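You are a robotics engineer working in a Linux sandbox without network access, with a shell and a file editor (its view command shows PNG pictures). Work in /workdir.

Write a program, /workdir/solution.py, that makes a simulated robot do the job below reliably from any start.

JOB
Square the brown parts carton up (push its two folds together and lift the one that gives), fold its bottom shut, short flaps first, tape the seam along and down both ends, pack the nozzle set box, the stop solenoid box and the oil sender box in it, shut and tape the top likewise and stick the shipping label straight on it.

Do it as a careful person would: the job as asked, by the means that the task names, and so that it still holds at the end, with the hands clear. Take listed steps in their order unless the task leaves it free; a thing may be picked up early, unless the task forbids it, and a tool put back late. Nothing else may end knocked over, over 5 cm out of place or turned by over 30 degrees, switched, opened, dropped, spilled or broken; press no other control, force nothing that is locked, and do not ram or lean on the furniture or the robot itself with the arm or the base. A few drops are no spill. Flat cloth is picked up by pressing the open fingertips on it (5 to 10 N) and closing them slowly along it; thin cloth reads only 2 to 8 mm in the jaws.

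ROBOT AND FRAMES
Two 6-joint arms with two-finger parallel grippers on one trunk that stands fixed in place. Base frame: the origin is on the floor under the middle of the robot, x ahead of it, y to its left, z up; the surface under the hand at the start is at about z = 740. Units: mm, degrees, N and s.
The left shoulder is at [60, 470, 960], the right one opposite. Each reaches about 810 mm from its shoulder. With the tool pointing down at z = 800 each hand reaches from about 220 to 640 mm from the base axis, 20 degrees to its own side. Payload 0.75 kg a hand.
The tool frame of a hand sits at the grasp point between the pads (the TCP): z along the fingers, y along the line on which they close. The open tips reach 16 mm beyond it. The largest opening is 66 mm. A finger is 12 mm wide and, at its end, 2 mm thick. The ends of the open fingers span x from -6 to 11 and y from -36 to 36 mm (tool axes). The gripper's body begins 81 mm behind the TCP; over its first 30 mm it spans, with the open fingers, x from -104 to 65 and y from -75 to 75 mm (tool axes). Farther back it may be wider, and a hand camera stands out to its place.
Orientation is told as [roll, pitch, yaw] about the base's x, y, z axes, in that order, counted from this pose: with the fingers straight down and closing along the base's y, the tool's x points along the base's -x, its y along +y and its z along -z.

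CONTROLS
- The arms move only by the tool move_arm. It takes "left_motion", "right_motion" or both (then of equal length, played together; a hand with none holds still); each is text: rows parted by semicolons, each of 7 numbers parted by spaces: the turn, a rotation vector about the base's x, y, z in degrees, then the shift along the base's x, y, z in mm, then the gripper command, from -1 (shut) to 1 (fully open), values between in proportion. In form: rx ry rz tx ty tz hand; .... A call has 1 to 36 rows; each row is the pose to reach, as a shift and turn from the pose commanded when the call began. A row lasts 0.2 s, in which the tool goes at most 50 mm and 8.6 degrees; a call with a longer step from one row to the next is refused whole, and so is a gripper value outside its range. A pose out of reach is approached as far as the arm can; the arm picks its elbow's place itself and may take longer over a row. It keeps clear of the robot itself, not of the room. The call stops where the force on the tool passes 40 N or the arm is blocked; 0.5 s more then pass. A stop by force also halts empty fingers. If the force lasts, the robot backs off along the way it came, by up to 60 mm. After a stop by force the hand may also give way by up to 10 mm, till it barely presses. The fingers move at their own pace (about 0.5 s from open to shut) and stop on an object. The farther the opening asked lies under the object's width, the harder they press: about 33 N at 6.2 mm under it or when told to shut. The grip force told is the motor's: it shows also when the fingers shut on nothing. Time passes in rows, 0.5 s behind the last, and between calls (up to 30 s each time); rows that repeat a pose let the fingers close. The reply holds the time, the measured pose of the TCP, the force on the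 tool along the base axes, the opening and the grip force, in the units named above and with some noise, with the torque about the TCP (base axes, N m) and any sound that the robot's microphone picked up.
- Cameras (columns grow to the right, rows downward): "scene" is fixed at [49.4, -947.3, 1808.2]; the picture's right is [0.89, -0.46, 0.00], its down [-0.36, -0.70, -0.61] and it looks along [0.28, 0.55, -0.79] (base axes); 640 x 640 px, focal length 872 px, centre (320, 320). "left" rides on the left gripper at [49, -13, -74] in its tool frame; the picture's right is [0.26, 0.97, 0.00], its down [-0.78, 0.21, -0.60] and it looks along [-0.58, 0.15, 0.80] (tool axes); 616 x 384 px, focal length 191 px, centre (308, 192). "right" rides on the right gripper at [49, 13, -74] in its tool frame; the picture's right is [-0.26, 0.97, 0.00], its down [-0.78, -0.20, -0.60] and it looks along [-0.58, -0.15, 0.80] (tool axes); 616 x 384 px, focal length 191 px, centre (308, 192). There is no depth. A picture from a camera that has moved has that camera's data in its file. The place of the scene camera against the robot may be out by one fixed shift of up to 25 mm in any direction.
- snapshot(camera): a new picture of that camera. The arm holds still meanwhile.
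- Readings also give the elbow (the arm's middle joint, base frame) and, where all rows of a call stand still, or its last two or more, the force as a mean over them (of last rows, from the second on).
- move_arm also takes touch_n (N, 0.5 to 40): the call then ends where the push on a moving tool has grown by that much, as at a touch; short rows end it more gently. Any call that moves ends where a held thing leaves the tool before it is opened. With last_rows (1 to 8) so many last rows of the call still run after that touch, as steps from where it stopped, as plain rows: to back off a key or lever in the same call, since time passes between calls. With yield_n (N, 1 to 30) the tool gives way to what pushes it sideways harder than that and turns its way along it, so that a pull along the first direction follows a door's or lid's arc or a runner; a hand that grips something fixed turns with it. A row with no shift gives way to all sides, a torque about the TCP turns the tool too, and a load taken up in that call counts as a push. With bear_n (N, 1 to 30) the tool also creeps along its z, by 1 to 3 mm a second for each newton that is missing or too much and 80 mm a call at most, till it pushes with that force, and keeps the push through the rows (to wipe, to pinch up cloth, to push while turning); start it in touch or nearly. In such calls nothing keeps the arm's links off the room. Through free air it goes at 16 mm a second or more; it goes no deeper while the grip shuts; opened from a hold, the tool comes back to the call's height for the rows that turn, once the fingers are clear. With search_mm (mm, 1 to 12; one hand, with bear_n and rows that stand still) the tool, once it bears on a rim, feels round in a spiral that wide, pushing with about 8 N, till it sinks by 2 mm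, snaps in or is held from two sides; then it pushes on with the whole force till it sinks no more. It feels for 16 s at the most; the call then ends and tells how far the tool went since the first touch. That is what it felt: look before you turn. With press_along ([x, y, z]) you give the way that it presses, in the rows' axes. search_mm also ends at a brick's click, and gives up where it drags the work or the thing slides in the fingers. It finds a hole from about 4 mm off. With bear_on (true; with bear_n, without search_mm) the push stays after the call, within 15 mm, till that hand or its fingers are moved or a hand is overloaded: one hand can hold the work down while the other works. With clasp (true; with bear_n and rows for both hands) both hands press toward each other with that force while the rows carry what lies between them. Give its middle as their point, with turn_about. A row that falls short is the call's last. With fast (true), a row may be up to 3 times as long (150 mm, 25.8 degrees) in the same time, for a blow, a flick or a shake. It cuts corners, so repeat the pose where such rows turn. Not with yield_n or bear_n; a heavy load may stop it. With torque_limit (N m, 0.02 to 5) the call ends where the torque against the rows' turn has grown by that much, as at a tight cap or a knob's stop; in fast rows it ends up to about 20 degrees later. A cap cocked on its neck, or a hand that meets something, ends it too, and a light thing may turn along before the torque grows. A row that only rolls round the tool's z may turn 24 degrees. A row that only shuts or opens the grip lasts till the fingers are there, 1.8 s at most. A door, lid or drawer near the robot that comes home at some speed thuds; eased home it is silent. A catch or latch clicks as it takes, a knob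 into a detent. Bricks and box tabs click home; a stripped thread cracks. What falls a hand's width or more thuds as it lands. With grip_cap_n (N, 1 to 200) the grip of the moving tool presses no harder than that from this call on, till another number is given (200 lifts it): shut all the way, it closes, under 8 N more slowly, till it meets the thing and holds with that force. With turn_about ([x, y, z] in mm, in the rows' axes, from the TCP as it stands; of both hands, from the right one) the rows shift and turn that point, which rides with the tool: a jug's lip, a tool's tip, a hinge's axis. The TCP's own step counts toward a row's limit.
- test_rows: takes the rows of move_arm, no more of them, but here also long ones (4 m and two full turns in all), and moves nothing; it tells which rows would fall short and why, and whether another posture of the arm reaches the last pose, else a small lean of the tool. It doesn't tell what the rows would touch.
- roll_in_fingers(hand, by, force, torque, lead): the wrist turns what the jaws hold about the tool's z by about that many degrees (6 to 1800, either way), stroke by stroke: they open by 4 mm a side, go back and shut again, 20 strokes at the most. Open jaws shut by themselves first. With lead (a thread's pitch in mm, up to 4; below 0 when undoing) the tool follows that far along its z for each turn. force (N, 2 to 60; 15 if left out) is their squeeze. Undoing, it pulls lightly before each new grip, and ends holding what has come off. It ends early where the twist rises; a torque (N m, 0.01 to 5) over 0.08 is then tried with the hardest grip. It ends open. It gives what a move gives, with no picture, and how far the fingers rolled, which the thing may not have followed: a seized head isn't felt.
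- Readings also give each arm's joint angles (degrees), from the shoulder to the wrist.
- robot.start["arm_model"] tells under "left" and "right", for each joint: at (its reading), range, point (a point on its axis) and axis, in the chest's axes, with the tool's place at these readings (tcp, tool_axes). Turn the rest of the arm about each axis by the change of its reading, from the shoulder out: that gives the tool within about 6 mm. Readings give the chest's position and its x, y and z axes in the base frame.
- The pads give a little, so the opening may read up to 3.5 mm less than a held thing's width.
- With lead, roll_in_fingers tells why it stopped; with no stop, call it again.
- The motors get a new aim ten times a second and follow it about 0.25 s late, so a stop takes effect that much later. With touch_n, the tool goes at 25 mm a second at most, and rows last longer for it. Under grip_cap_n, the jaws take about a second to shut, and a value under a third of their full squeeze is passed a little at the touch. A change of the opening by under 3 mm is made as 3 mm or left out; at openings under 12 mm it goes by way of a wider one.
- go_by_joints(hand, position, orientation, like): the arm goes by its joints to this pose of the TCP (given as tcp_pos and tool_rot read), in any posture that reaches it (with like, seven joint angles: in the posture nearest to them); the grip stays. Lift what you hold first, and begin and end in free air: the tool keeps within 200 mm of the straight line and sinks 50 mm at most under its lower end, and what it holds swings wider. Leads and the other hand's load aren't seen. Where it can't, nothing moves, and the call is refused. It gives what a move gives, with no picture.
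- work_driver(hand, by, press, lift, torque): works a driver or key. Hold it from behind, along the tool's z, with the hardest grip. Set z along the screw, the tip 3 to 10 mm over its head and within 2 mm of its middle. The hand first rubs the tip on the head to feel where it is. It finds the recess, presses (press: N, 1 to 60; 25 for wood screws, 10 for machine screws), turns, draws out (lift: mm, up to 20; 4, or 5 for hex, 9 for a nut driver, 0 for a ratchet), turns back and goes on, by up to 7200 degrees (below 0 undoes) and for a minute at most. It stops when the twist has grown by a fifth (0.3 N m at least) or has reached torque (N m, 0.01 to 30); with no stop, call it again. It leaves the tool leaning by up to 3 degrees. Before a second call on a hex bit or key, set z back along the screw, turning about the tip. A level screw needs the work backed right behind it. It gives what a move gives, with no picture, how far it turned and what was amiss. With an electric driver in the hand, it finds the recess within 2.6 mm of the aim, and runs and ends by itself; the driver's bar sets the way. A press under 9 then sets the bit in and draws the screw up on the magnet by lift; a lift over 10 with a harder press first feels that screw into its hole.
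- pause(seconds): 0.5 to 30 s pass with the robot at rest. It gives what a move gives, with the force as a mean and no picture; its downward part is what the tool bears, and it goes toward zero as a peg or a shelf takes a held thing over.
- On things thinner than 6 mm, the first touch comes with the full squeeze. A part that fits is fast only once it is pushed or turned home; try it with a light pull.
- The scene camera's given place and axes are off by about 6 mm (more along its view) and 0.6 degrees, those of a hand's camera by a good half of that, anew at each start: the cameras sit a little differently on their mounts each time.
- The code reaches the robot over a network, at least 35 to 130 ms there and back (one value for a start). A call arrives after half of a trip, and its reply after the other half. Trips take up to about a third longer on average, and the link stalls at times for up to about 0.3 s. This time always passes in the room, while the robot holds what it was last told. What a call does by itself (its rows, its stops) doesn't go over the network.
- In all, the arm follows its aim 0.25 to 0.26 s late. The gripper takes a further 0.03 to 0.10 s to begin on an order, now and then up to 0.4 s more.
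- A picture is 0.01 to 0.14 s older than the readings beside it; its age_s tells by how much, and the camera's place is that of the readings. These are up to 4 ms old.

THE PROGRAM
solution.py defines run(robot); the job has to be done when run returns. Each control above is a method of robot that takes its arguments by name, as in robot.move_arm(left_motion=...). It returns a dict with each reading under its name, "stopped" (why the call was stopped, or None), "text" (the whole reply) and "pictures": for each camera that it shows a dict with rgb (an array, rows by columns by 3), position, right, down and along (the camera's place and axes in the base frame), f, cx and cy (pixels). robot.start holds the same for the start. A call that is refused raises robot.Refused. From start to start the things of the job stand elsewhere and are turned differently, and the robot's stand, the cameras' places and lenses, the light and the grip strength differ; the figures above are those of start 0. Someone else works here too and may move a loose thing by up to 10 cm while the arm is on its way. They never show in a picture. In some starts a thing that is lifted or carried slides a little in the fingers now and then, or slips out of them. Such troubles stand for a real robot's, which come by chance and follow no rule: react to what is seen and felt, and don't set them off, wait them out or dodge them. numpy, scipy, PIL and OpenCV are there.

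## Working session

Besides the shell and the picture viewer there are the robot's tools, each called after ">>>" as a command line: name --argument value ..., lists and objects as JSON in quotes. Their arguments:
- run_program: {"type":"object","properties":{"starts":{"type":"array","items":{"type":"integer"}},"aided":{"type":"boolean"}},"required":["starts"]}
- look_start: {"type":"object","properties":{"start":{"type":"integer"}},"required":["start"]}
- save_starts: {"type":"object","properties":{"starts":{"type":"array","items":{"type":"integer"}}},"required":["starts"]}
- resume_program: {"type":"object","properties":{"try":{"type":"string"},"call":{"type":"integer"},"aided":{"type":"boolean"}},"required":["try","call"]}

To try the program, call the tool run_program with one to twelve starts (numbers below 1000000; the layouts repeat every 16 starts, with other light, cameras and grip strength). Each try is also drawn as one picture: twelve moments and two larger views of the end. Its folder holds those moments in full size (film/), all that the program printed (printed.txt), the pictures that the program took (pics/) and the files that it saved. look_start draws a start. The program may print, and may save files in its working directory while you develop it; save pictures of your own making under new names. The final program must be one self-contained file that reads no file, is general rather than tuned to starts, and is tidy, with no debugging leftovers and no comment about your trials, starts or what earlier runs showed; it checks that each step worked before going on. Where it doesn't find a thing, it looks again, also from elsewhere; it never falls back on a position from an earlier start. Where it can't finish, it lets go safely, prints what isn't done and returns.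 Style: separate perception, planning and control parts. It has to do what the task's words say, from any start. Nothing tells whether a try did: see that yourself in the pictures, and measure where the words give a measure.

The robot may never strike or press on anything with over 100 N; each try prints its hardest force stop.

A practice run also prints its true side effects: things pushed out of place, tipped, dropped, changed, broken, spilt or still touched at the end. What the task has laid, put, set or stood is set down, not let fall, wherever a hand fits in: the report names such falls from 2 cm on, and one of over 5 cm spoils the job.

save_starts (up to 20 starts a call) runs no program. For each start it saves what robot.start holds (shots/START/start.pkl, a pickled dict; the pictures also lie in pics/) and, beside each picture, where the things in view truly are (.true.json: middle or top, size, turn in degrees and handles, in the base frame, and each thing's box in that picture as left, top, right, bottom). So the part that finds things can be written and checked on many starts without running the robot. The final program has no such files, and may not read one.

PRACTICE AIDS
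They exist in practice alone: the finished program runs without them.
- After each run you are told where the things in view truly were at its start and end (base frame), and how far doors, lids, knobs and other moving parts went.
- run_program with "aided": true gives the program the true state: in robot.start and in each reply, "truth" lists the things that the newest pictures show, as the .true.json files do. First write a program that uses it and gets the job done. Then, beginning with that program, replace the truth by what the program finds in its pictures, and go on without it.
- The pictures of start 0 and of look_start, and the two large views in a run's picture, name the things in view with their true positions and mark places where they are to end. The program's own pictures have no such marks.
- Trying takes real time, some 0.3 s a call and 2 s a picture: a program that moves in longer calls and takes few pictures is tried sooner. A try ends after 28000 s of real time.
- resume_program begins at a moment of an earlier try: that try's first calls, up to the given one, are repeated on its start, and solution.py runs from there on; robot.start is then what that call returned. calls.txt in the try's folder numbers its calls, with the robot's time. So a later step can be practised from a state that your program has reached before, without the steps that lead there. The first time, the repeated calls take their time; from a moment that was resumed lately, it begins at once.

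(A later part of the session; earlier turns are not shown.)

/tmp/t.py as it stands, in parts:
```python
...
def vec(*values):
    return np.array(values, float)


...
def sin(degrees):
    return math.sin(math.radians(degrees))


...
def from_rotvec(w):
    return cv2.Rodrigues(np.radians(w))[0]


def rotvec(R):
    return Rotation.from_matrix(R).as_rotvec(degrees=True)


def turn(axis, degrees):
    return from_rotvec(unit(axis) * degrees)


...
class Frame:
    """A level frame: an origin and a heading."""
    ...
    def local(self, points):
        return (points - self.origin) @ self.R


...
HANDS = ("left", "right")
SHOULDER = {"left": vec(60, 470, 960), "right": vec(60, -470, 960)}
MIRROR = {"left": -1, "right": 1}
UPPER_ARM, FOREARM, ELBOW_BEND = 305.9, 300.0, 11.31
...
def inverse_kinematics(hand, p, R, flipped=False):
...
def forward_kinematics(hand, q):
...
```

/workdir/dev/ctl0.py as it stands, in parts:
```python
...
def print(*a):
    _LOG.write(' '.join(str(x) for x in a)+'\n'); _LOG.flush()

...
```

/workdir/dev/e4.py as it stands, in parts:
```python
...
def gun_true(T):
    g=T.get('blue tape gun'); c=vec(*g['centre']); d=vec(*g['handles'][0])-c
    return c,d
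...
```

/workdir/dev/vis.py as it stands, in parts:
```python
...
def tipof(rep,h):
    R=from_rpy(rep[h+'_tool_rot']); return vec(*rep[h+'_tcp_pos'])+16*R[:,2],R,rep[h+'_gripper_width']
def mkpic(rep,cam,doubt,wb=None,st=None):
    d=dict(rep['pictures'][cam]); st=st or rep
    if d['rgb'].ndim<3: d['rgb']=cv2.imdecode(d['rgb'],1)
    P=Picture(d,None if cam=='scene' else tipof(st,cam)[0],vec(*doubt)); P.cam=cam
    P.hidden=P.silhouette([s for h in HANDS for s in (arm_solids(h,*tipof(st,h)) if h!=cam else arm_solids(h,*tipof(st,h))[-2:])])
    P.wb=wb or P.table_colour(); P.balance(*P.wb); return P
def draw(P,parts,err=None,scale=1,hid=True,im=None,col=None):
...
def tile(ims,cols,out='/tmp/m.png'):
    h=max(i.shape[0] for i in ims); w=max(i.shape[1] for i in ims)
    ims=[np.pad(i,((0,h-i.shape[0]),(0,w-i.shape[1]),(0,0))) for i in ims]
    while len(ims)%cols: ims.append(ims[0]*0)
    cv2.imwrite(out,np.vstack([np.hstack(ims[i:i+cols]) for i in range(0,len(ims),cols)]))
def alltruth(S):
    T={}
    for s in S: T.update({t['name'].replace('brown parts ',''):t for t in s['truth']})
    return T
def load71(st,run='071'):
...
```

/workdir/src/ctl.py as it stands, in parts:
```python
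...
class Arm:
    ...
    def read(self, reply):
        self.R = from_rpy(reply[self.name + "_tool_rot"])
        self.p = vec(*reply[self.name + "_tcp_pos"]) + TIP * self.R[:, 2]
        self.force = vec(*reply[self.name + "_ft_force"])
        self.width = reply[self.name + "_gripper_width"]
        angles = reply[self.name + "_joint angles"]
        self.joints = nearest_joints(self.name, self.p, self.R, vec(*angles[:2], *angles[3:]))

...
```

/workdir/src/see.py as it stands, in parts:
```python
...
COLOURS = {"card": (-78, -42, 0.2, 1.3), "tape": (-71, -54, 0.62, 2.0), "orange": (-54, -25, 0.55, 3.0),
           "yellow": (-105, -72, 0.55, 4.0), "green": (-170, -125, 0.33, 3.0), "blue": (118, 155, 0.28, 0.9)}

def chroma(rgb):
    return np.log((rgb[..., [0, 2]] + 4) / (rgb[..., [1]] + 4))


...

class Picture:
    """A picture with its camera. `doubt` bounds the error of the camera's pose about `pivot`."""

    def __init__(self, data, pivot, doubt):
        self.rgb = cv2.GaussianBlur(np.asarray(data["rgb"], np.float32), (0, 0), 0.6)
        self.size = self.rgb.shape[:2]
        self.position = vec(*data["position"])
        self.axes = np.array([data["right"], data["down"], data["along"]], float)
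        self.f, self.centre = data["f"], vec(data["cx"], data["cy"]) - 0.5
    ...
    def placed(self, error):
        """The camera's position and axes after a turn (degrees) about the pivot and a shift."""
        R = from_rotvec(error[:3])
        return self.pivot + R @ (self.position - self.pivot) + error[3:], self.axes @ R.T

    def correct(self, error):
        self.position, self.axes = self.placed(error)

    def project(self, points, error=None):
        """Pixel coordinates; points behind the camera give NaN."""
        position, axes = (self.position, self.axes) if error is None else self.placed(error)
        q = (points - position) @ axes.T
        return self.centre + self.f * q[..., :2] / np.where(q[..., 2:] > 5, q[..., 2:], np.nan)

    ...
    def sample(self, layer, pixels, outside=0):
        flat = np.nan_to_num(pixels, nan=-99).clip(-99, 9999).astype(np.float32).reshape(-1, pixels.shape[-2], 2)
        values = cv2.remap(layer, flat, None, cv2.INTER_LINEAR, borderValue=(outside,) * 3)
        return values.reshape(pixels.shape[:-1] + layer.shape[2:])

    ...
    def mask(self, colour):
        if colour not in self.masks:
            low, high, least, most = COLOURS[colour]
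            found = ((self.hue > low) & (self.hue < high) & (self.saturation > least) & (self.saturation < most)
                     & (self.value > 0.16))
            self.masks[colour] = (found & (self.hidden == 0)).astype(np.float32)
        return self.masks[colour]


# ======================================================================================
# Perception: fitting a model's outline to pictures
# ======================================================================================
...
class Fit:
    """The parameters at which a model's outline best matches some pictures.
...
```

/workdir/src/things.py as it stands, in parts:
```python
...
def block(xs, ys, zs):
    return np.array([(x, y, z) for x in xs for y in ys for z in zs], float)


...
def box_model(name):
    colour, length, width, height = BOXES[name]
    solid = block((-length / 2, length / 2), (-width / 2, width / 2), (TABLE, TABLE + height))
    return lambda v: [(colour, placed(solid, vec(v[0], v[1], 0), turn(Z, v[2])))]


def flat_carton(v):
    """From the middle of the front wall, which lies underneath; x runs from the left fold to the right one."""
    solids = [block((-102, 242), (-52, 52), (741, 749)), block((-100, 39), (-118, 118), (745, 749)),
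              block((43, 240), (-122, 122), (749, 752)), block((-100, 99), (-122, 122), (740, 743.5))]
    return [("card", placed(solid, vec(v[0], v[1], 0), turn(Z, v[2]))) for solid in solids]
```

View /tmp/m.png

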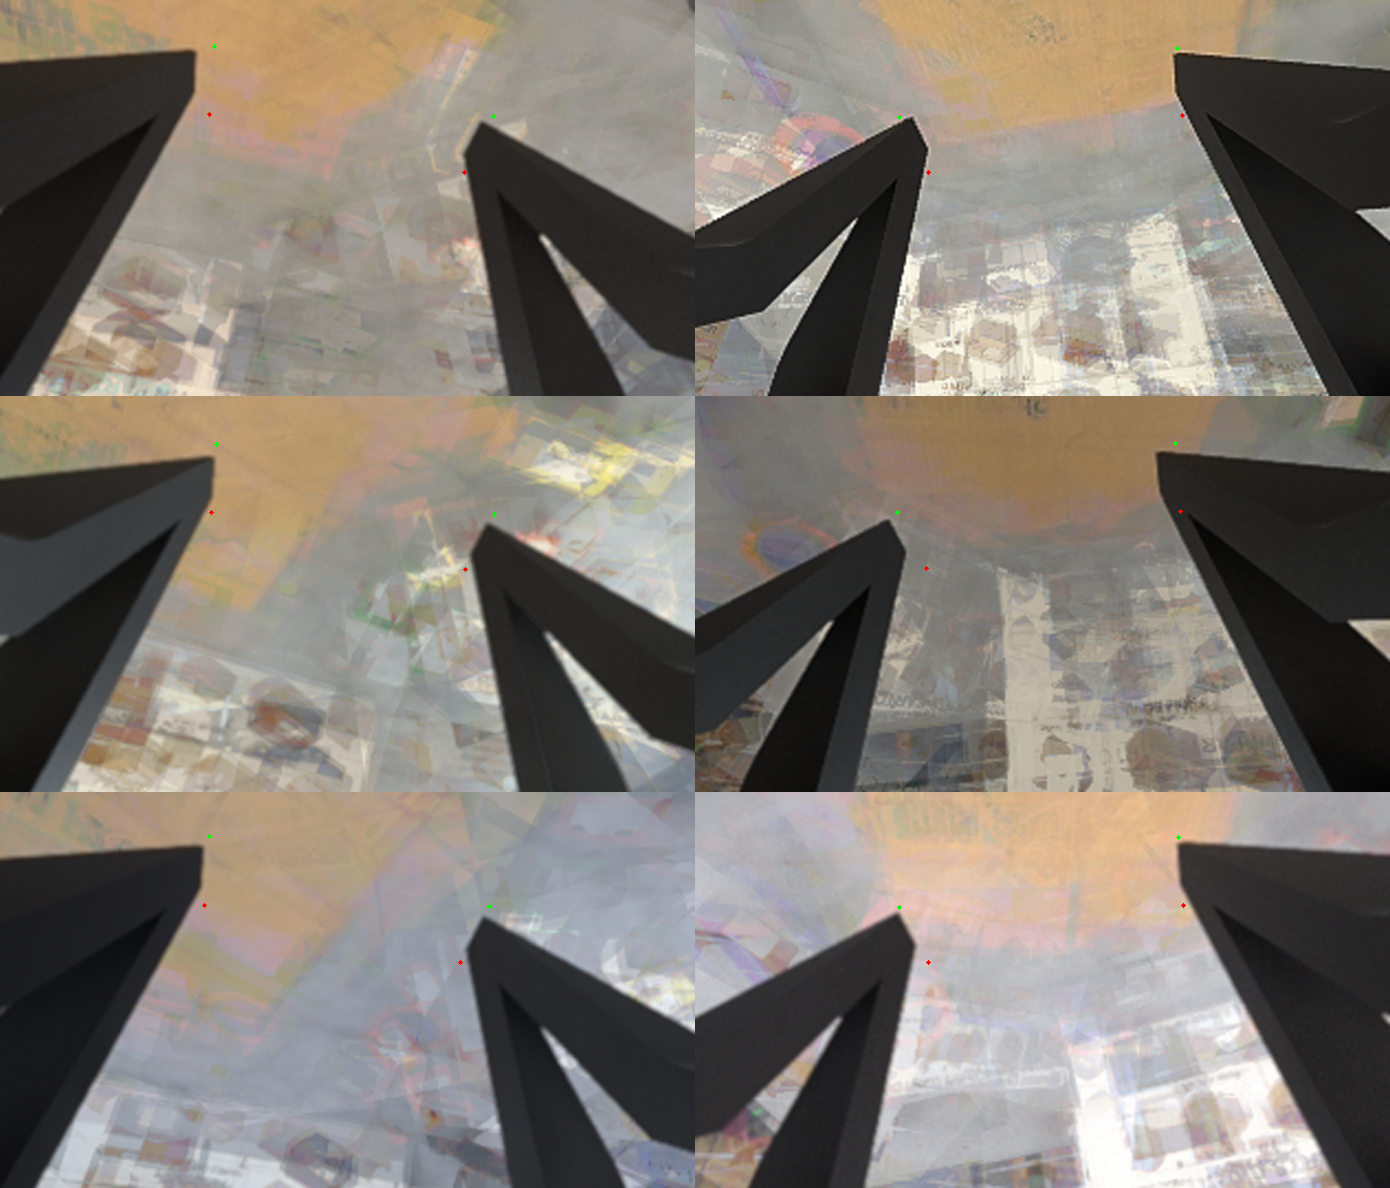

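```bash
cd /workdir; python3 - <<'E'
s=open('src/see.py').read()
s=s.replace('''            low, high, least, most = COLOURS[colour]
            found = ((self.hue > low) & (self.hue < high) & (self.saturation > least) & (self.saturation < most)
                     & (self.value > 0.16))
            self.masks[colour] = (found & (self.hidden == 0)).astype(np.float32)
        return self.masks[colour]
''','''            low, high, least, most = COLOURS[colour]
            found = ((self.hue > low) & (self.hue < high) & (self.saturation > least) & (self.saturation < most)
                     & (self.value > 0.16) & (self.hidden == 0)).astype(np.uint8)
            if colour in LABELLED:
                for blob in blobs(found):
                    cv2.fillConvexPoly(found, cv2.convexHull(blob), 1)
            self.masks[colour] = found.astype(np.float32)
        return self.masks[colour]
''')
s=s.replace('''

def chroma(''','''LABELLED = ("orange", "yellow", "green")


def chroma(''',1)
s=s.replace('''class Picture:''','''def blobs(mask, least=12):
    """The outer contours of a mask's patches, small gaps bridged, largest first."""
    closed = cv2.morphologyEx(mask.astype(np.uint8), cv2.MORPH_CLOSE, np.ones((5, 5), np.uint8))
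    contours = cv2.findContours(closed, cv2.RETR_EXTERNAL, cv2.CHAIN_APPROX_NONE)[0]
    return sorted((c for c in contours if cv2.contourArea(c) >= least), key=cv2.contourArea, reverse=True)


class Picture:''',1)
open('src/see.py','w').write(s)
E
cat > /tmp/c6.py <<'E'
exec(open('/workdir/dev/vis.py').read())
def fingerpic(rgb,c,A,bright):
    P=Picture(dict(rgb=rgb,position=c,right=A[0],down=A[1],along=A[2],f=191.3,cx=308,cy=192),None,vec(.35,.35,.35,4,4,5))
    P.masks['dark']=(P.rgb.max(axis=2)<0.55*bright).astype(np.float32)
    P.hidden[:]=1; P.hidden[110:270,170:446]=0
    return P
Ps=[];tags=[]
cn=vec(49,-13,-90); An=np.array([[0.256,0.967,0],[-0.775,0.205,-0.598],[-0.578,0.153,0.802]])
nom={'left':(cn,An),'right':(cn*(1,-1,1),An*(1,-1,1)*vec(-1,1,1)[:,None])}
for st in (5,6,7):
    S,rel=load71(st)
    for h in HANDS:
        L=[cv2.imdecode(s['pictures'][h]['rgb'],1) for s in S if h in s['pictures']]
        br=mkpic([s for s in S if h in s['pictures']][0],h,[1]*6).wb[1]
        Ps.append(fingerpic(np.percentile(np.array(L),70,axis=0),*nom[h],br)); tags.append((st,h))
for st in range(16):
    s=pickle.load(open(f'/workdir/shots/{st}/start.pkl','rb'))
    for h in HANDS:
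        Ps.append(fingerpic(s['pictures'][h]['rgb'],*nom[h],mkpic(s,h,[1]*6).wb[1])); tags.append((st,h))
def fing(v):
    f=np.vstack([block((v[0],v[1]),(33,35),(v[2],)),block((v[3],v[4]),(33,),(-60,)),block((v[3],v[5]),(v[6],),(-60,))])
    return [('dark',f),('dark',f*(1,-1,1))]
F=Fit(fing,vec(-2,10,0,-15,22,22,55),vec(5,5,2,10,10,10,20),Ps,(14,14,10,10,6,6,4,3,3,3))
print(F.values,F.sigma,F.agreement)
for t,e,m,s in list(zip(tags,F.errors,F.matched,F.seen))[:22]: print(t,e,m,s)
print(F.errors.mean(0),F.errors.std(0))
pickle.dump((F.values,dict(zip(tags[:6],F.errors[:6])),nom),open('/tmp/mount.pkl','wb'))
tile([draw(Ps[i],fing(F.values),F.errors[i],2)[200:560,320:920] for i in (0,1,3,8)],2)
E
python3 /tmp/c6.py
```

```text
[ -2.3   8.4  -0.4 -10.1  22.   24.1  49.8] [ 0.7  0.6  0.5  0.7 10.   0.8  1.3] 0.9057079785556607
(5, 'left') [ 0.2 -0.1 -0.  -1.4  3.8  1.5] 84 84
(5, 'right') [-0.1 -0.1 -0.2  1.  -1.4 -5.5] 83 88
(6, 'left') [ 0.2 -0.   0.1  0.6  0.5 -0.5] 77 83
(6, 'right') [-0.3 -0.  -0.1 -0.7  2.4 -2. ] 81 90
(7, 'left') [ 0.3 -0.  -0.1 -0.9  2.9  1.1] 83 83
(7, 'right') [-0.3 -0.  -0.1 -2.  -1.2  0.7] 83 83
(0, 'left') [ 0.1 -0.1  0.1 -5.3  2.5  5.4] 70 83
(0, 'right') [-0.3  0.   0.1  1.1 -0.8  4. ] 79 79
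(1, 'left') [ 0.3  0.1 -0.1  5.8  0.8 -2.7] 71 81
(1, 'right') [-0.2 -0.2 -0.  -4.  -1.2 -1.1] 81 87
(2, 'left') [ 0.3  0.1 -0.2  6.3 -2.3 -2.9] 71 80
(2, 'right') [-0.2  0.  -0.   1.2 -0.3 -2.9] 81 87
(3, 'left') [ 0.2 -0.  -0.2  0.4  4.4 -2.2] 81 85
(3, 'right') [-0.3  0.   0.1  0.4 -0.   1.9] 79 80
(4, 'left') [-0.1 -0.   0.2 -3.3  8.4  5.1] 68 76
(4, 'right') [-0.3  0.   0.1  4.3 -1.4 -4.2] 82 85
(5, 'left') [ 0.2 -0.1 -0.  -1.4  3.7  1.6] 81 84
(5, 'right') [-0.1 -0.1 -0.2  1.1 -1.3 -5.7] 82 88
(6, 'left') [ 0.1 -0.   0.1  0.5  0.3 -0.3] 67 83
(6, 'right') [-0.3 -0.  -0.1 -0.6  2.5 -2.1] 77 90
(7, 'left') [ 0.3  0.  -0.1 -0.9  2.8  1. ] 79 83
(7, 'right') [-0.2 -0.  -0.  -2.  -1.   0.6] 82 82
[-0.   0.  -0.  -0.   0.5  0.3] [0.2 0.1 0.1 2.6 2.4 3.3]
```

View /tmp/m.png

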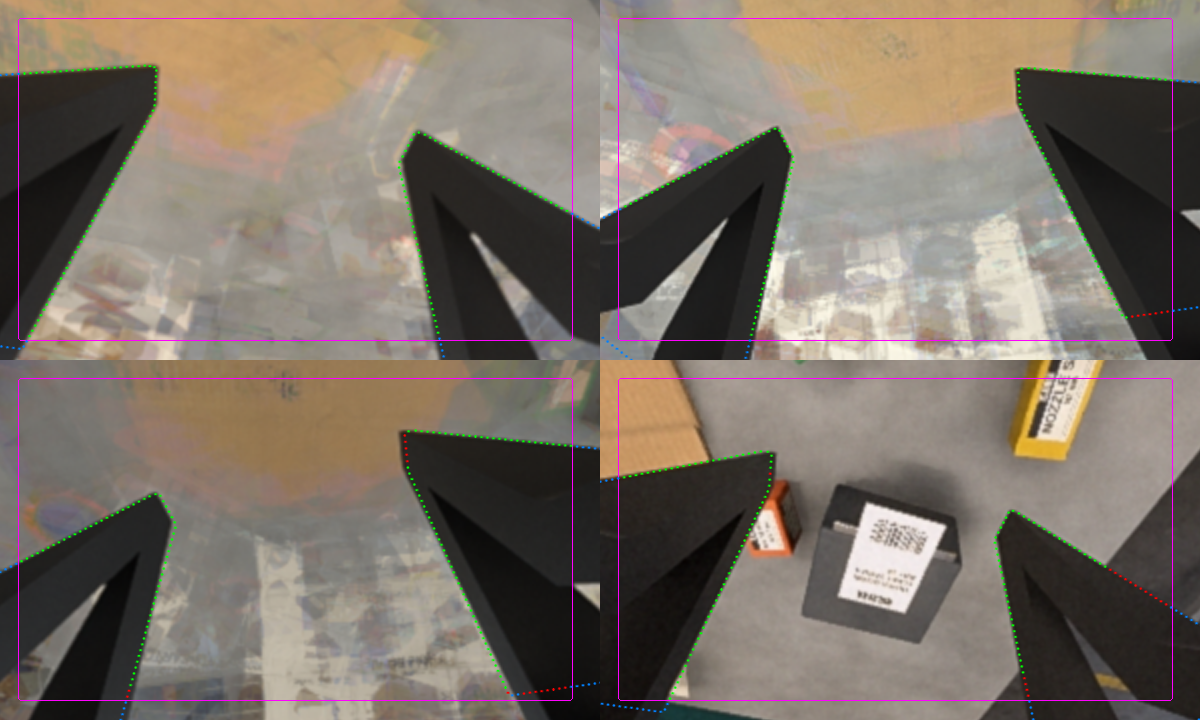

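```bash
cd /workdir; cat > /tmp/c7.py <<'E'
exec(open('/workdir/dev/vis.py').read())
_,M,nom=pickle.load(open('/tmp/mount.pkl','rb'))
pv=lambda t:vec(*t['centre'][:2],t['yaw'])
def flat2(v,d):
    solids = [block((d[0], d[1]), (-52, 52), (741, 749)), block((d[0]+d[5], 39), (-d[2], d[2]), (745, 749)),
              block((43, d[1]-d[6]), (-d[3], d[3]), (749, d[4])), block((d[0]+d[5], 99), (-d[3], d[3]), (740, 743.5))]
    return [("card", placed(solid, vec(v[0], v[1], 0), turn(Z, v[2]))) for solid in solids]
ALL={}
for st in (5,6,7):
    S,rel=load71(st); T=alltruth(S); Ps=[]
    for s in S:
        cam=list(s['pictures'])[0]
        if cam=='scene': P=mkpic(s,cam,(.6,.6,.6,15,15,15)); P.tip=None
        else:
            p,R,_=tipof(s,cam); e=M[st,cam]; d=s['pictures'][cam]; A=nom[cam][1]@from_rotvec(e[:3]).T@R.T
            d.update(position=p+R@(nom[cam][0]+e[3:]),right=A[0],down=A[1],along=A[2])
            P=mkpic(s,cam,(3,3,3,8,8,8)); P.tip=(p,R)
        Ps.append(P)
    t0=np.concatenate([pv(T[n]) for n in ('carton',*BOXES)])
    def model(v): return flat2(v[:3],v[12:])+[p for i,n in enumerate(BOXES) for p in box_model(n)(v[3+3*i:6+3*i])]
    t=time.time()
    F=Fit(model,np.r_[t0,-102,242,118,122,752,2,2],np.r_[[.3]*12,3,3,3,3,1,2,2],Ps,(25,20,14,10,6,4,3,3,3)); print(st,F.values[:12]-t0,F.values[12:],round(F.agreement,2),round(time.time()-t,1))
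    for h in HANDS:
        D=[(*P.tip,F.errors[k],F.covariance[19+6*k:25+6*k,19+6*k:25+6*k]) for k,P in enumerate(Ps) if P.cam==h and F.matched[k]>100 and F.matched[k]>.75*F.seen[k]]
        ALL[st,h]=D
pickle.dump(ALL,open('/tmp/err.pkl','wb'))
E
python3 /tmp/c7.py; cat > /tmp/c8.py <<'E'
exec(open('/workdir/dev/vis.py').read())
ALL=pickle.load(open('/tmp/err.pkl','rb'))
def grav(h,q,R):
    a=UPPER_ARM*sin(q[1]+ELBOW_BEND); b=FOREARM*sin(q[1]+q[2]); Rf=turn(Z,MIRROR[h]*q[0])@turn(Y,q[1]+q[2]); com=R[:,2]*80
    ax2=turn(Z,MIRROR[h]*q[0])@Y; tq=np.cross(com,-Z); ax4=Rf[:,2]*MIRROR[h]; ax5=Rf@turn(Z,MIRROR[h]*q[3])@Y
    return vec(0,(a*1.5+b+tq@ax2*.6)/600,(b+tq@ax2*.6)/300,tq@ax4/80,tq@ax5/80,0)
def pred(h,x,g,p,R):
    q=inverse_kinematics(h,p,R); p2,R2=forward_kinematics(h,q+x[:6]+g*grav(h,q,R)); R2=R2@from_rotvec(x[9:12])
    return np.r_[rotvec(R2@R.T),p2-p+R@x[6:9]+x[12:15]]
keys=list(ALL)
for name,sg,sm,sb in (('plain',.001,.8,.01),('grav',2,.8,.01),('grav+base',2,.8,3),('grav+mount',2,4,.01)):
    def res(v):
        o=[v[:6]/sg]
        for i,k in enumerate(keys):
            x=v[6+15*i:21+15*i]; o.append(x/np.r_[[3]*6,[sm]*3,[.35]*3,[sb]*3])
            o+=[np.linalg.cholesky(np.linalg.inv(C+np.diag([.01]*3+[.3]*3))).T@(pred(k[1],x,v[:6],p,R)-e) for p,R,e,C in ALL[k]]
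        return np.concatenate(o)
    v=least_squares(res,np.zeros(6+15*len(keys)),x_scale='jac',max_nfev=8).x
    E=np.array([e-pred(k[1],v[6+15*i:21+15*i],v[:6],p,R) for i,k in enumerate(keys) for p,R,e,C in ALL[k]])
    print(name,'chi2',round((res(v)**2).sum()),len(res(v)),'g',v[:6].round(2).tolist(),'res rms',np.sqrt((E**2).mean(0)))
    if name!='plain':
        for i,k in enumerate(keys): print('   ',k,v[6+15*i:21+15*i],np.mean([e for p,R,e,C in ALL[k]],0)[3:])
print('fit sigma',np.mean([np.sqrt(np.diag(C)) for k in keys for p,R,e,C in ALL[k]],0))
E
python3 /tmp/c8.py
```

```text
5 [-0.1 -0.  -0.2 -0.  -0.  -0.1  0.1 -0.1 -0.   0.   0.2 -0. ] [-99.3 241.  118.6 121.6 751.6   1.5   2.9] 0.94 1.7
6 [-0.1 -0.   0.1 -0.1  0.2 -0.1 -0.1 -0.1  0.   0.3  0.2  0. ] [-98.4 241.8 118.5 121.9 751.    1.9   2.2] 0.95 1.9
7 [ 0.1 -0.   0.2 -0.   0.2 -0.  -0.   0.  -0.1  0.1 -0.1  0. ] [-98.1 239.9 117.8 121.4 750.5   1.8   1.3] 0.92 1.6
plain chi2 5785 522 g [0.0, -0.0, -0.0, -0.0, -0.0, 0.0] res rms [0.8 1.3 0.9 4.1 4.6 2.8]
grav chi2 5706 522 g [0.0, -0.01, -0.11, -0.21, -0.12, -0.0] res rms [0.8 1.3 0.9 4.2 4.6 2.7]
    (5, 'left') [-0.2 -0.1 -0.1 -0.1 -0.2  1.7  0.2 -0.4 -0.6  0.  -0.1 -1.6 -0.  -0.   0. ] [-0.9 -4.2  3.9]
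    (5, 'right') [ 0.5  0.1  0.2  0.4  0.4 -1.6  1.1 -1.6 -1.2  0.3  0.2 -1.5 -0.  -0.   0. ] [-0.3 -3.8  2.5]
    (6, 'left') [ 0.  -0.2 -0.4  0.  -0.7  0.8  0.4 -1.9  1.1  0.2 -0.3 -0.8  0.  -0.  -0. ] [ -2.5 -10.7   3.5]
    (6, 'right') [ 0.1 -0.2 -0.2 -0.7 -0.5 -1.1  1.   0.3  0.8 -0.   0.2 -1.   0.  -0.  -0. ] [ 0.2 -0.8 -0.2]
    (7, 'left') [ 0.2  0.1  0.   1.7  0.2  1.4  2.1  1.8  0.4 -0.1  0.4 -1.3 -0.   0.   0. ] [-2.5  0.1  2.1]
    (7, 'right') [ 0.2 -0.1 -0.1  1.3 -0.1  1.1  2.3 -0.7 -1.  -0.1  0.3  1.  -0.   0.   0. ] [-2.9 -0.4  1.7]
grav+base chi2 5302 522 g [0.0, -0.01, -0.11, -0.26, -0.06, -0.0] res rms [0.8 1.3 0.8 4.9 4.2 2.5]
    (5, 'left') [-0.2 -0.1 -0.1 -0.2 -0.2  1.7  0.2 -0.3 -0.5  0.  -0.1 -1.6 -0.7 -0.6  0.3] [-0.9 -4.2  3.9]
    (5, 'right') [ 0.4  0.1  0.2  0.4  0.3 -1.7  0.8 -1.4 -0.6  0.3  0.1 -1.6 -1.9 -1.6  1.2] [-0.3 -3.8  2.5]
    (6, 'left') [-0.  -0.2 -0.4 -0.  -0.6  0.9  0.6 -1.2  0.4  0.2 -0.3 -0.8  0.3 -3.8 -0.9] [ -2.5 -10.7   3.5]
    (6, 'right') [ 0.2 -0.2 -0.2 -0.7 -0.5 -1.1  1.2  0.5  0.1 -0.1  0.2 -1.1  1.7 -0.9 -2.3] [ 0.2 -0.8 -0.2]
    (7, 'left') [ 0.1  0.1 -0.   1.7  0.2  1.4  1.6  1.9  0.5 -0.2  0.4 -1.3 -2.9  0.   0.1] [-2.5  0.1  2.1]
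    (7, 'right') [ 0.1 -0.1 -0.1  1.2 -0.2  1.1  1.8 -1.5 -0.6 -0.   0.3  1.  -3.5  3.   0.8] [-2.9 -0.4  1.7]
grav+mount chi2 5647 522 g [0.0, -0.01, -0.11, -0.22, -0.13, 0.0] res rms [0.8 1.3 0.9 4.2 4.5 2.7]
    (5, 'left') [-0.2 -0.1 -0.1 -0.1 -0.2  1.7  0.3 -0.5 -0.7  0.  -0.1 -1.6 -0.  -0.   0. ] [-0.9 -4.2  3.9]
    (5, 'right') [ 0.5  0.1  0.2  0.4  0.4 -1.6  1.3 -1.9 -1.5  0.3  0.1 -1.5 -0.  -0.   0. ] [-0.3 -3.8  2.5]
    (6, 'left') [ 0.  -0.2 -0.4  0.  -0.7  0.8  0.4 -2.1  1.3  0.2 -0.3 -0.8  0.  -0.  -0. ] [ -2.5 -10.7   3.5]
    (6, 'right') [ 0.1 -0.2 -0.2 -0.7 -0.5 -1.1  1.2  0.4  1.1 -0.   0.2 -1.   0.  -0.  -0. ] [ 0.2 -0.8 -0.2]
    (7, 'left') [ 0.2  0.1  0.   1.7  0.2  1.4  2.4  2.   0.6 -0.1  0.4 -1.3 -0.   0.   0. ] [-2.5  0.1  2.1]
    (7, 'right') [ 0.2 -0.1 -0.1  1.3 -0.1  1.1  2.7 -0.8 -1.2 -0.1  0.3  1.  -0.   0.   0. ] [-2.9 -0.4  1.7]
fit sigma [0.4 0.6 0.2 3.  2.5 2.2]
```

```bash
cd /workdir; cat > /tmp/c8.py <<'E'
exec(open('/workdir/dev/vis.py').read())
ALL=pickle.load(open('/tmp/err.pkl','rb'))
def grav(h,q,R):
    a=UPPER_ARM*sin(q[1]+ELBOW_BEND); b=FOREARM*sin(q[1]+q[2]); Rf=turn(Z,MIRROR[h]*q[0])@turn(Y,q[1]+q[2]); com=R[:,2]*80
    ax2=turn(Z,MIRROR[h]*q[0])@Y; tq=np.cross(com,-Z); ax4=Rf[:,2]*MIRROR[h]; ax5=Rf@turn(Z,MIRROR[h]*q[3])@Y
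    return vec(0,(a*1.5+b+tq@ax2*.6)/600,(b+tq@ax2*.6)/300,tq@ax4/80,tq@ax5/80,0)
def JJ(h,p,R):
    q=inverse_kinematics(h,p,R); p,R=forward_kinematics(h,q); J=np.zeros((6,6))
    for i in range(6):
        p2,R2=forward_kinematics(h,q+np.eye(6)[i]*.1); J[:,i]=np.r_[rotvec(R2@R.T),p2-p]*10
    return q,J
keys=list(ALL)
for name,sg,sm,sr,sb,sq,sbr in (('plain',.001,.8,.35,.01,3,.001),('grav',2,.8,.35,.01,3,.001),('grav+base',2,.8,.35,3,3,.001),('grav+base+rot',2,.8,.35,3,3,1),('grav+mount',2,4,2,.01,3,.001),('tool only',2,4,3,3,.01,.001),('all',2,4,2,3,3,1)):
    n=6+18*len(keys); A=[];B=[];W=[]
    for i,k in enumerate(keys):
        for p,R,e,C in ALL[k]:
            q,J=JJ(k[1],p,R); G=np.zeros((6,n)); o=6+18*i
            G[:,:6]=J*grav(k[1],q,R); G[:,o:o+6]=J; G[3:,o+6:o+9]=R; G[:3,o+9:o+12]=R; G[3:,o+12:o+15]=np.eye(3)
            G[:3,o+15:o+18]=np.eye(3); G[3:,o+15:o+18]=np.cross(np.eye(3),p-SHOULDER[k[1]]).T*np.pi/180
            A.append(G);B.append(e);W.append(np.linalg.cholesky(np.linalg.inv(C+np.diag([.01]*3+[.3]*3))).T)
    pr=np.r_[[sg]*6,np.tile(np.r_[[sq]*6,[sm]*3,[sr]*3,[sb]*3,[sbr]*3],len(keys))]
    AA=np.vstack([w@a for w,a in zip(W,A)]+[np.diag(1/pr)]); BB=np.concatenate([w@b for w,b in zip(W,B)]+[np.zeros(n)])
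    v=np.linalg.lstsq(AA,BB,rcond=None)[0]; E=np.array([b-a@v for a,b in zip(A,B)])
    print(name,'chi2',round(((AA@v-BB)**2).sum()),6*len(A),'g',v[:6].round(2).tolist(),'res rms',np.sqrt((E**2).mean(0)))
    if name in('grav','all'):
        for i,k in enumerate(keys): print('   ',k,v[6+18*i:24+18*i])
print('raw',np.sqrt((np.array(B)**2).mean(0)))
E
python3 /tmp/c8.py
```

```text
plain chi2 349 426 g [-0.0, 0.0, 0.0, 0.0, -0.0, 0.0] res rms [0.4 0.4 0.2 2.1 3.  1.7]
grav chi2 315 426 g [-0.0, 0.19, 0.39, 0.54, 0.1, -0.0] res rms [0.4 0.4 0.2 2.  2.8 1.7]
    (5, 'left') [ 0.9 -0.5 -0.3 -1.2 -0.8  5.1 -0.8 -0.9  0.1 -0.5  0.2 -0.1 -0.  -0.   0.  -0.   0.  -0. ]
    (5, 'right') [-0.8 -0.3 -0.5  1.3  1.2 -5.1  0.8 -0.  -0.6  0.3  0.1 -0.1  0.  -0.   0.   0.   0.  -0. ]
    (6, 'left') [ 1.  -0.6 -0.1 -1.  -2.3  3.1  0.3 -2.   0.  -0.5  0.2 -0.  -0.  -0.   0.  -0.  -0.  -0. ]
    (6, 'right') [ 0.8 -0.6  0.3 -1.5 -1.8 -2.   1.2 -0.1 -0.9  0.1 -0.1 -0.  -0.  -0.   0.   0.   0.   0. ]
    (7, 'left') [-1.4 -0.1 -0.6  4.3  0.8  1.8 -0.  -0.4 -1.4 -0.3  0.1 -0.   0.   0.   0.   0.  -0.   0. ]
    (7, 'right') [-0.5 -1.   0.3  2.7 -0.5  2.   0.8 -1.1  0.3  0.1  0.2  0.  -0.  -0.  -0.   0.   0.  -0. ]
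grav+base chi2 228 426 g [-0.0, -0.05, 0.28, 0.34, 0.1, -0.0] res rms [0.4 0.5 0.2 2.1 2.1 1.6]
grav+base+rot chi2 180 426 g [-0.0, 0.03, 0.16, 0.35, 0.19, -0.0] res rms [0.3 0.3 0.2 1.4 2.  1.5]
grav+mount chi2 270 426 g [-0.0, 0.19, 0.51, 0.49, 0.04, -0.0] res rms [0.4 0.4 0.2 2.1 2.7 1.6]
tool only chi2 9351 426 g [-0.0, 0.68, -1.1, -2.54, -0.12, 0.0] res rms [1.2 2.  0.7 8.3 5.  3.5]
all chi2 149 426 g [-0.0, 0.02, 0.29, 0.27, 0.07, 0.0] res rms [0.3 0.3 0.2 1.4 1.9 1.5]
    (5, 'left') [ 0.7 -0.4 -0.6 -1.3 -0.7  3.5 -1.3 -1.5 -0.9 -0.6  0.2 -1.5 -2.1  0.3  0.4  0.1  0.4 -0.1]
    (5, 'right') [-0.6  0.2 -0.6  1.2  1.2 -3.5  1.   1.1 -2.6  0.6  0.1 -1.6  1.  -1.4 -1.5  0.5  0.2 -0.1]
    (6, 'left') [ 0.5 -0.2 -0.2 -1.  -2.2  1.9  0.3 -2.6 -1.2 -0.6  0.1 -0.8 -4.3 -1.8  0.3  0.1  0.  -0.1]
    (6, 'right') [ 0.8  0.2 -0.2 -1.6 -1.8 -1.4 -0.3  1.7 -1.7  0.4  0.1 -0.6 -3.2 -4.1 -1.2  0.4  0.   0.1]
    (7, 'left') [-1.1  0.4 -0.5  4.3  0.4  1.4 -0.3 -0.9 -1.7 -0.3  0.2 -0.6  0.1  1.7  2.8  0.1 -0.3  0.1]
    (7, 'right') [-0.9 -0.2 -0.7  2.5 -0.1  1.1 -0.1  0.4 -0.6  0.4  0.2  0.5 -4.1 -2.8 -3.2  0.6  0.6 -0.1]
raw [1.5 2.4 3.4 3.6 5.8 3.6]
```

```bash
cd /workdir; cat > /tmp/c9.py <<'E'
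exec(open('/workdir/dev/vis.py').read())
pv=lambda t:vec(*t['centre'][:2],t['yaw'])
def rectify(P,o,ex,ey,xr,yr,s,grid=20):
    xs=np.arange(xr[0],xr[1],1/s); ys=np.arange(yr[1],yr[0],-1/s)
    im=P.sample(P.rgb,P.project(o+xs[None,:,None]*ex+ys[:,None,None]*ey))[:,:,::-1].clip(0,255).astype(np.uint8).copy()
    for x in range(int(np.ceil(xr[0]/grid))*grid,int(xr[1]),grid):
        for y in range(int(np.ceil(yr[0]/grid))*grid,int(yr[1]),grid):
            cv2.circle(im,(int((x-xr[0])*s),int((yr[1]-y)*s)),2 if x%100==0 or y%100==0 else 1,(0,0,255) if x==0 or y==0 else (0,255,0),-1)
    return im
ims=[]
import itertools
for st,name,z,xr,yr in ((8,'blue tape gun',769,(-170,170),(-80,80)),(10,'blue tape gun',769,(-170,170),(-80,80)),(0,'blue tape gun',793,(-170,170),(-80,80)),(8,'shipping label',815,(-170,170),(-80,80)),(9,'shipping label',815,(-170,170),(-80,80)),(4,'shipping label',815,(-170,170),(-80,80))):
    s=pickle.load(open(f'/workdir/shots/{st}/start.pkl','rb'))
    T={t['name'].replace('brown parts ',''):t for f in glob.glob(f'/workdir/shots/{st}/pics/*.true.json') for t in json.load(open(f))['things']}
    P=mkpic(s,'scene',(.6,.6,.6,15,15,15)); parts=(flat_carton(pv(T['carton'])) if 'carton' in T else [])+[p for n in BOXES if n in T for p in box_model(n)(pv(T[n]))]
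    F=Fit(lambda v:parts,np.zeros(0),np.zeros(0),[P],(25,20,14,10,6,4,3,3)); P.correct(F.errors[0])
    f=Frame((*T[name]['centre'][:2],z),T[name]['yaw']+(90 if 'label' in name else 0)); ims.append(rectify(P,f.origin,f.x,f.y,xr,yr,2)); print(st,f.local(P.position))
    if 'label feeder' in T: print(f.local(vec(*T['label feeder']['centre'])))
tile(ims,2)
E
python3 /tmp/c9.py
```

```text
8 [-191.1  391.5  971.1]
10 [-251.9 -329.   595.5]
0 [-381.8 -389.8 1030.1]
8 [-401.8 -250.6  925.1]
9 [-216.7  571.9  507.6]
[ 32.9  -0.3 -38. ]
4 [-335.8  546.6  572.1]
[ 32.6   0.4 -38. ]
```

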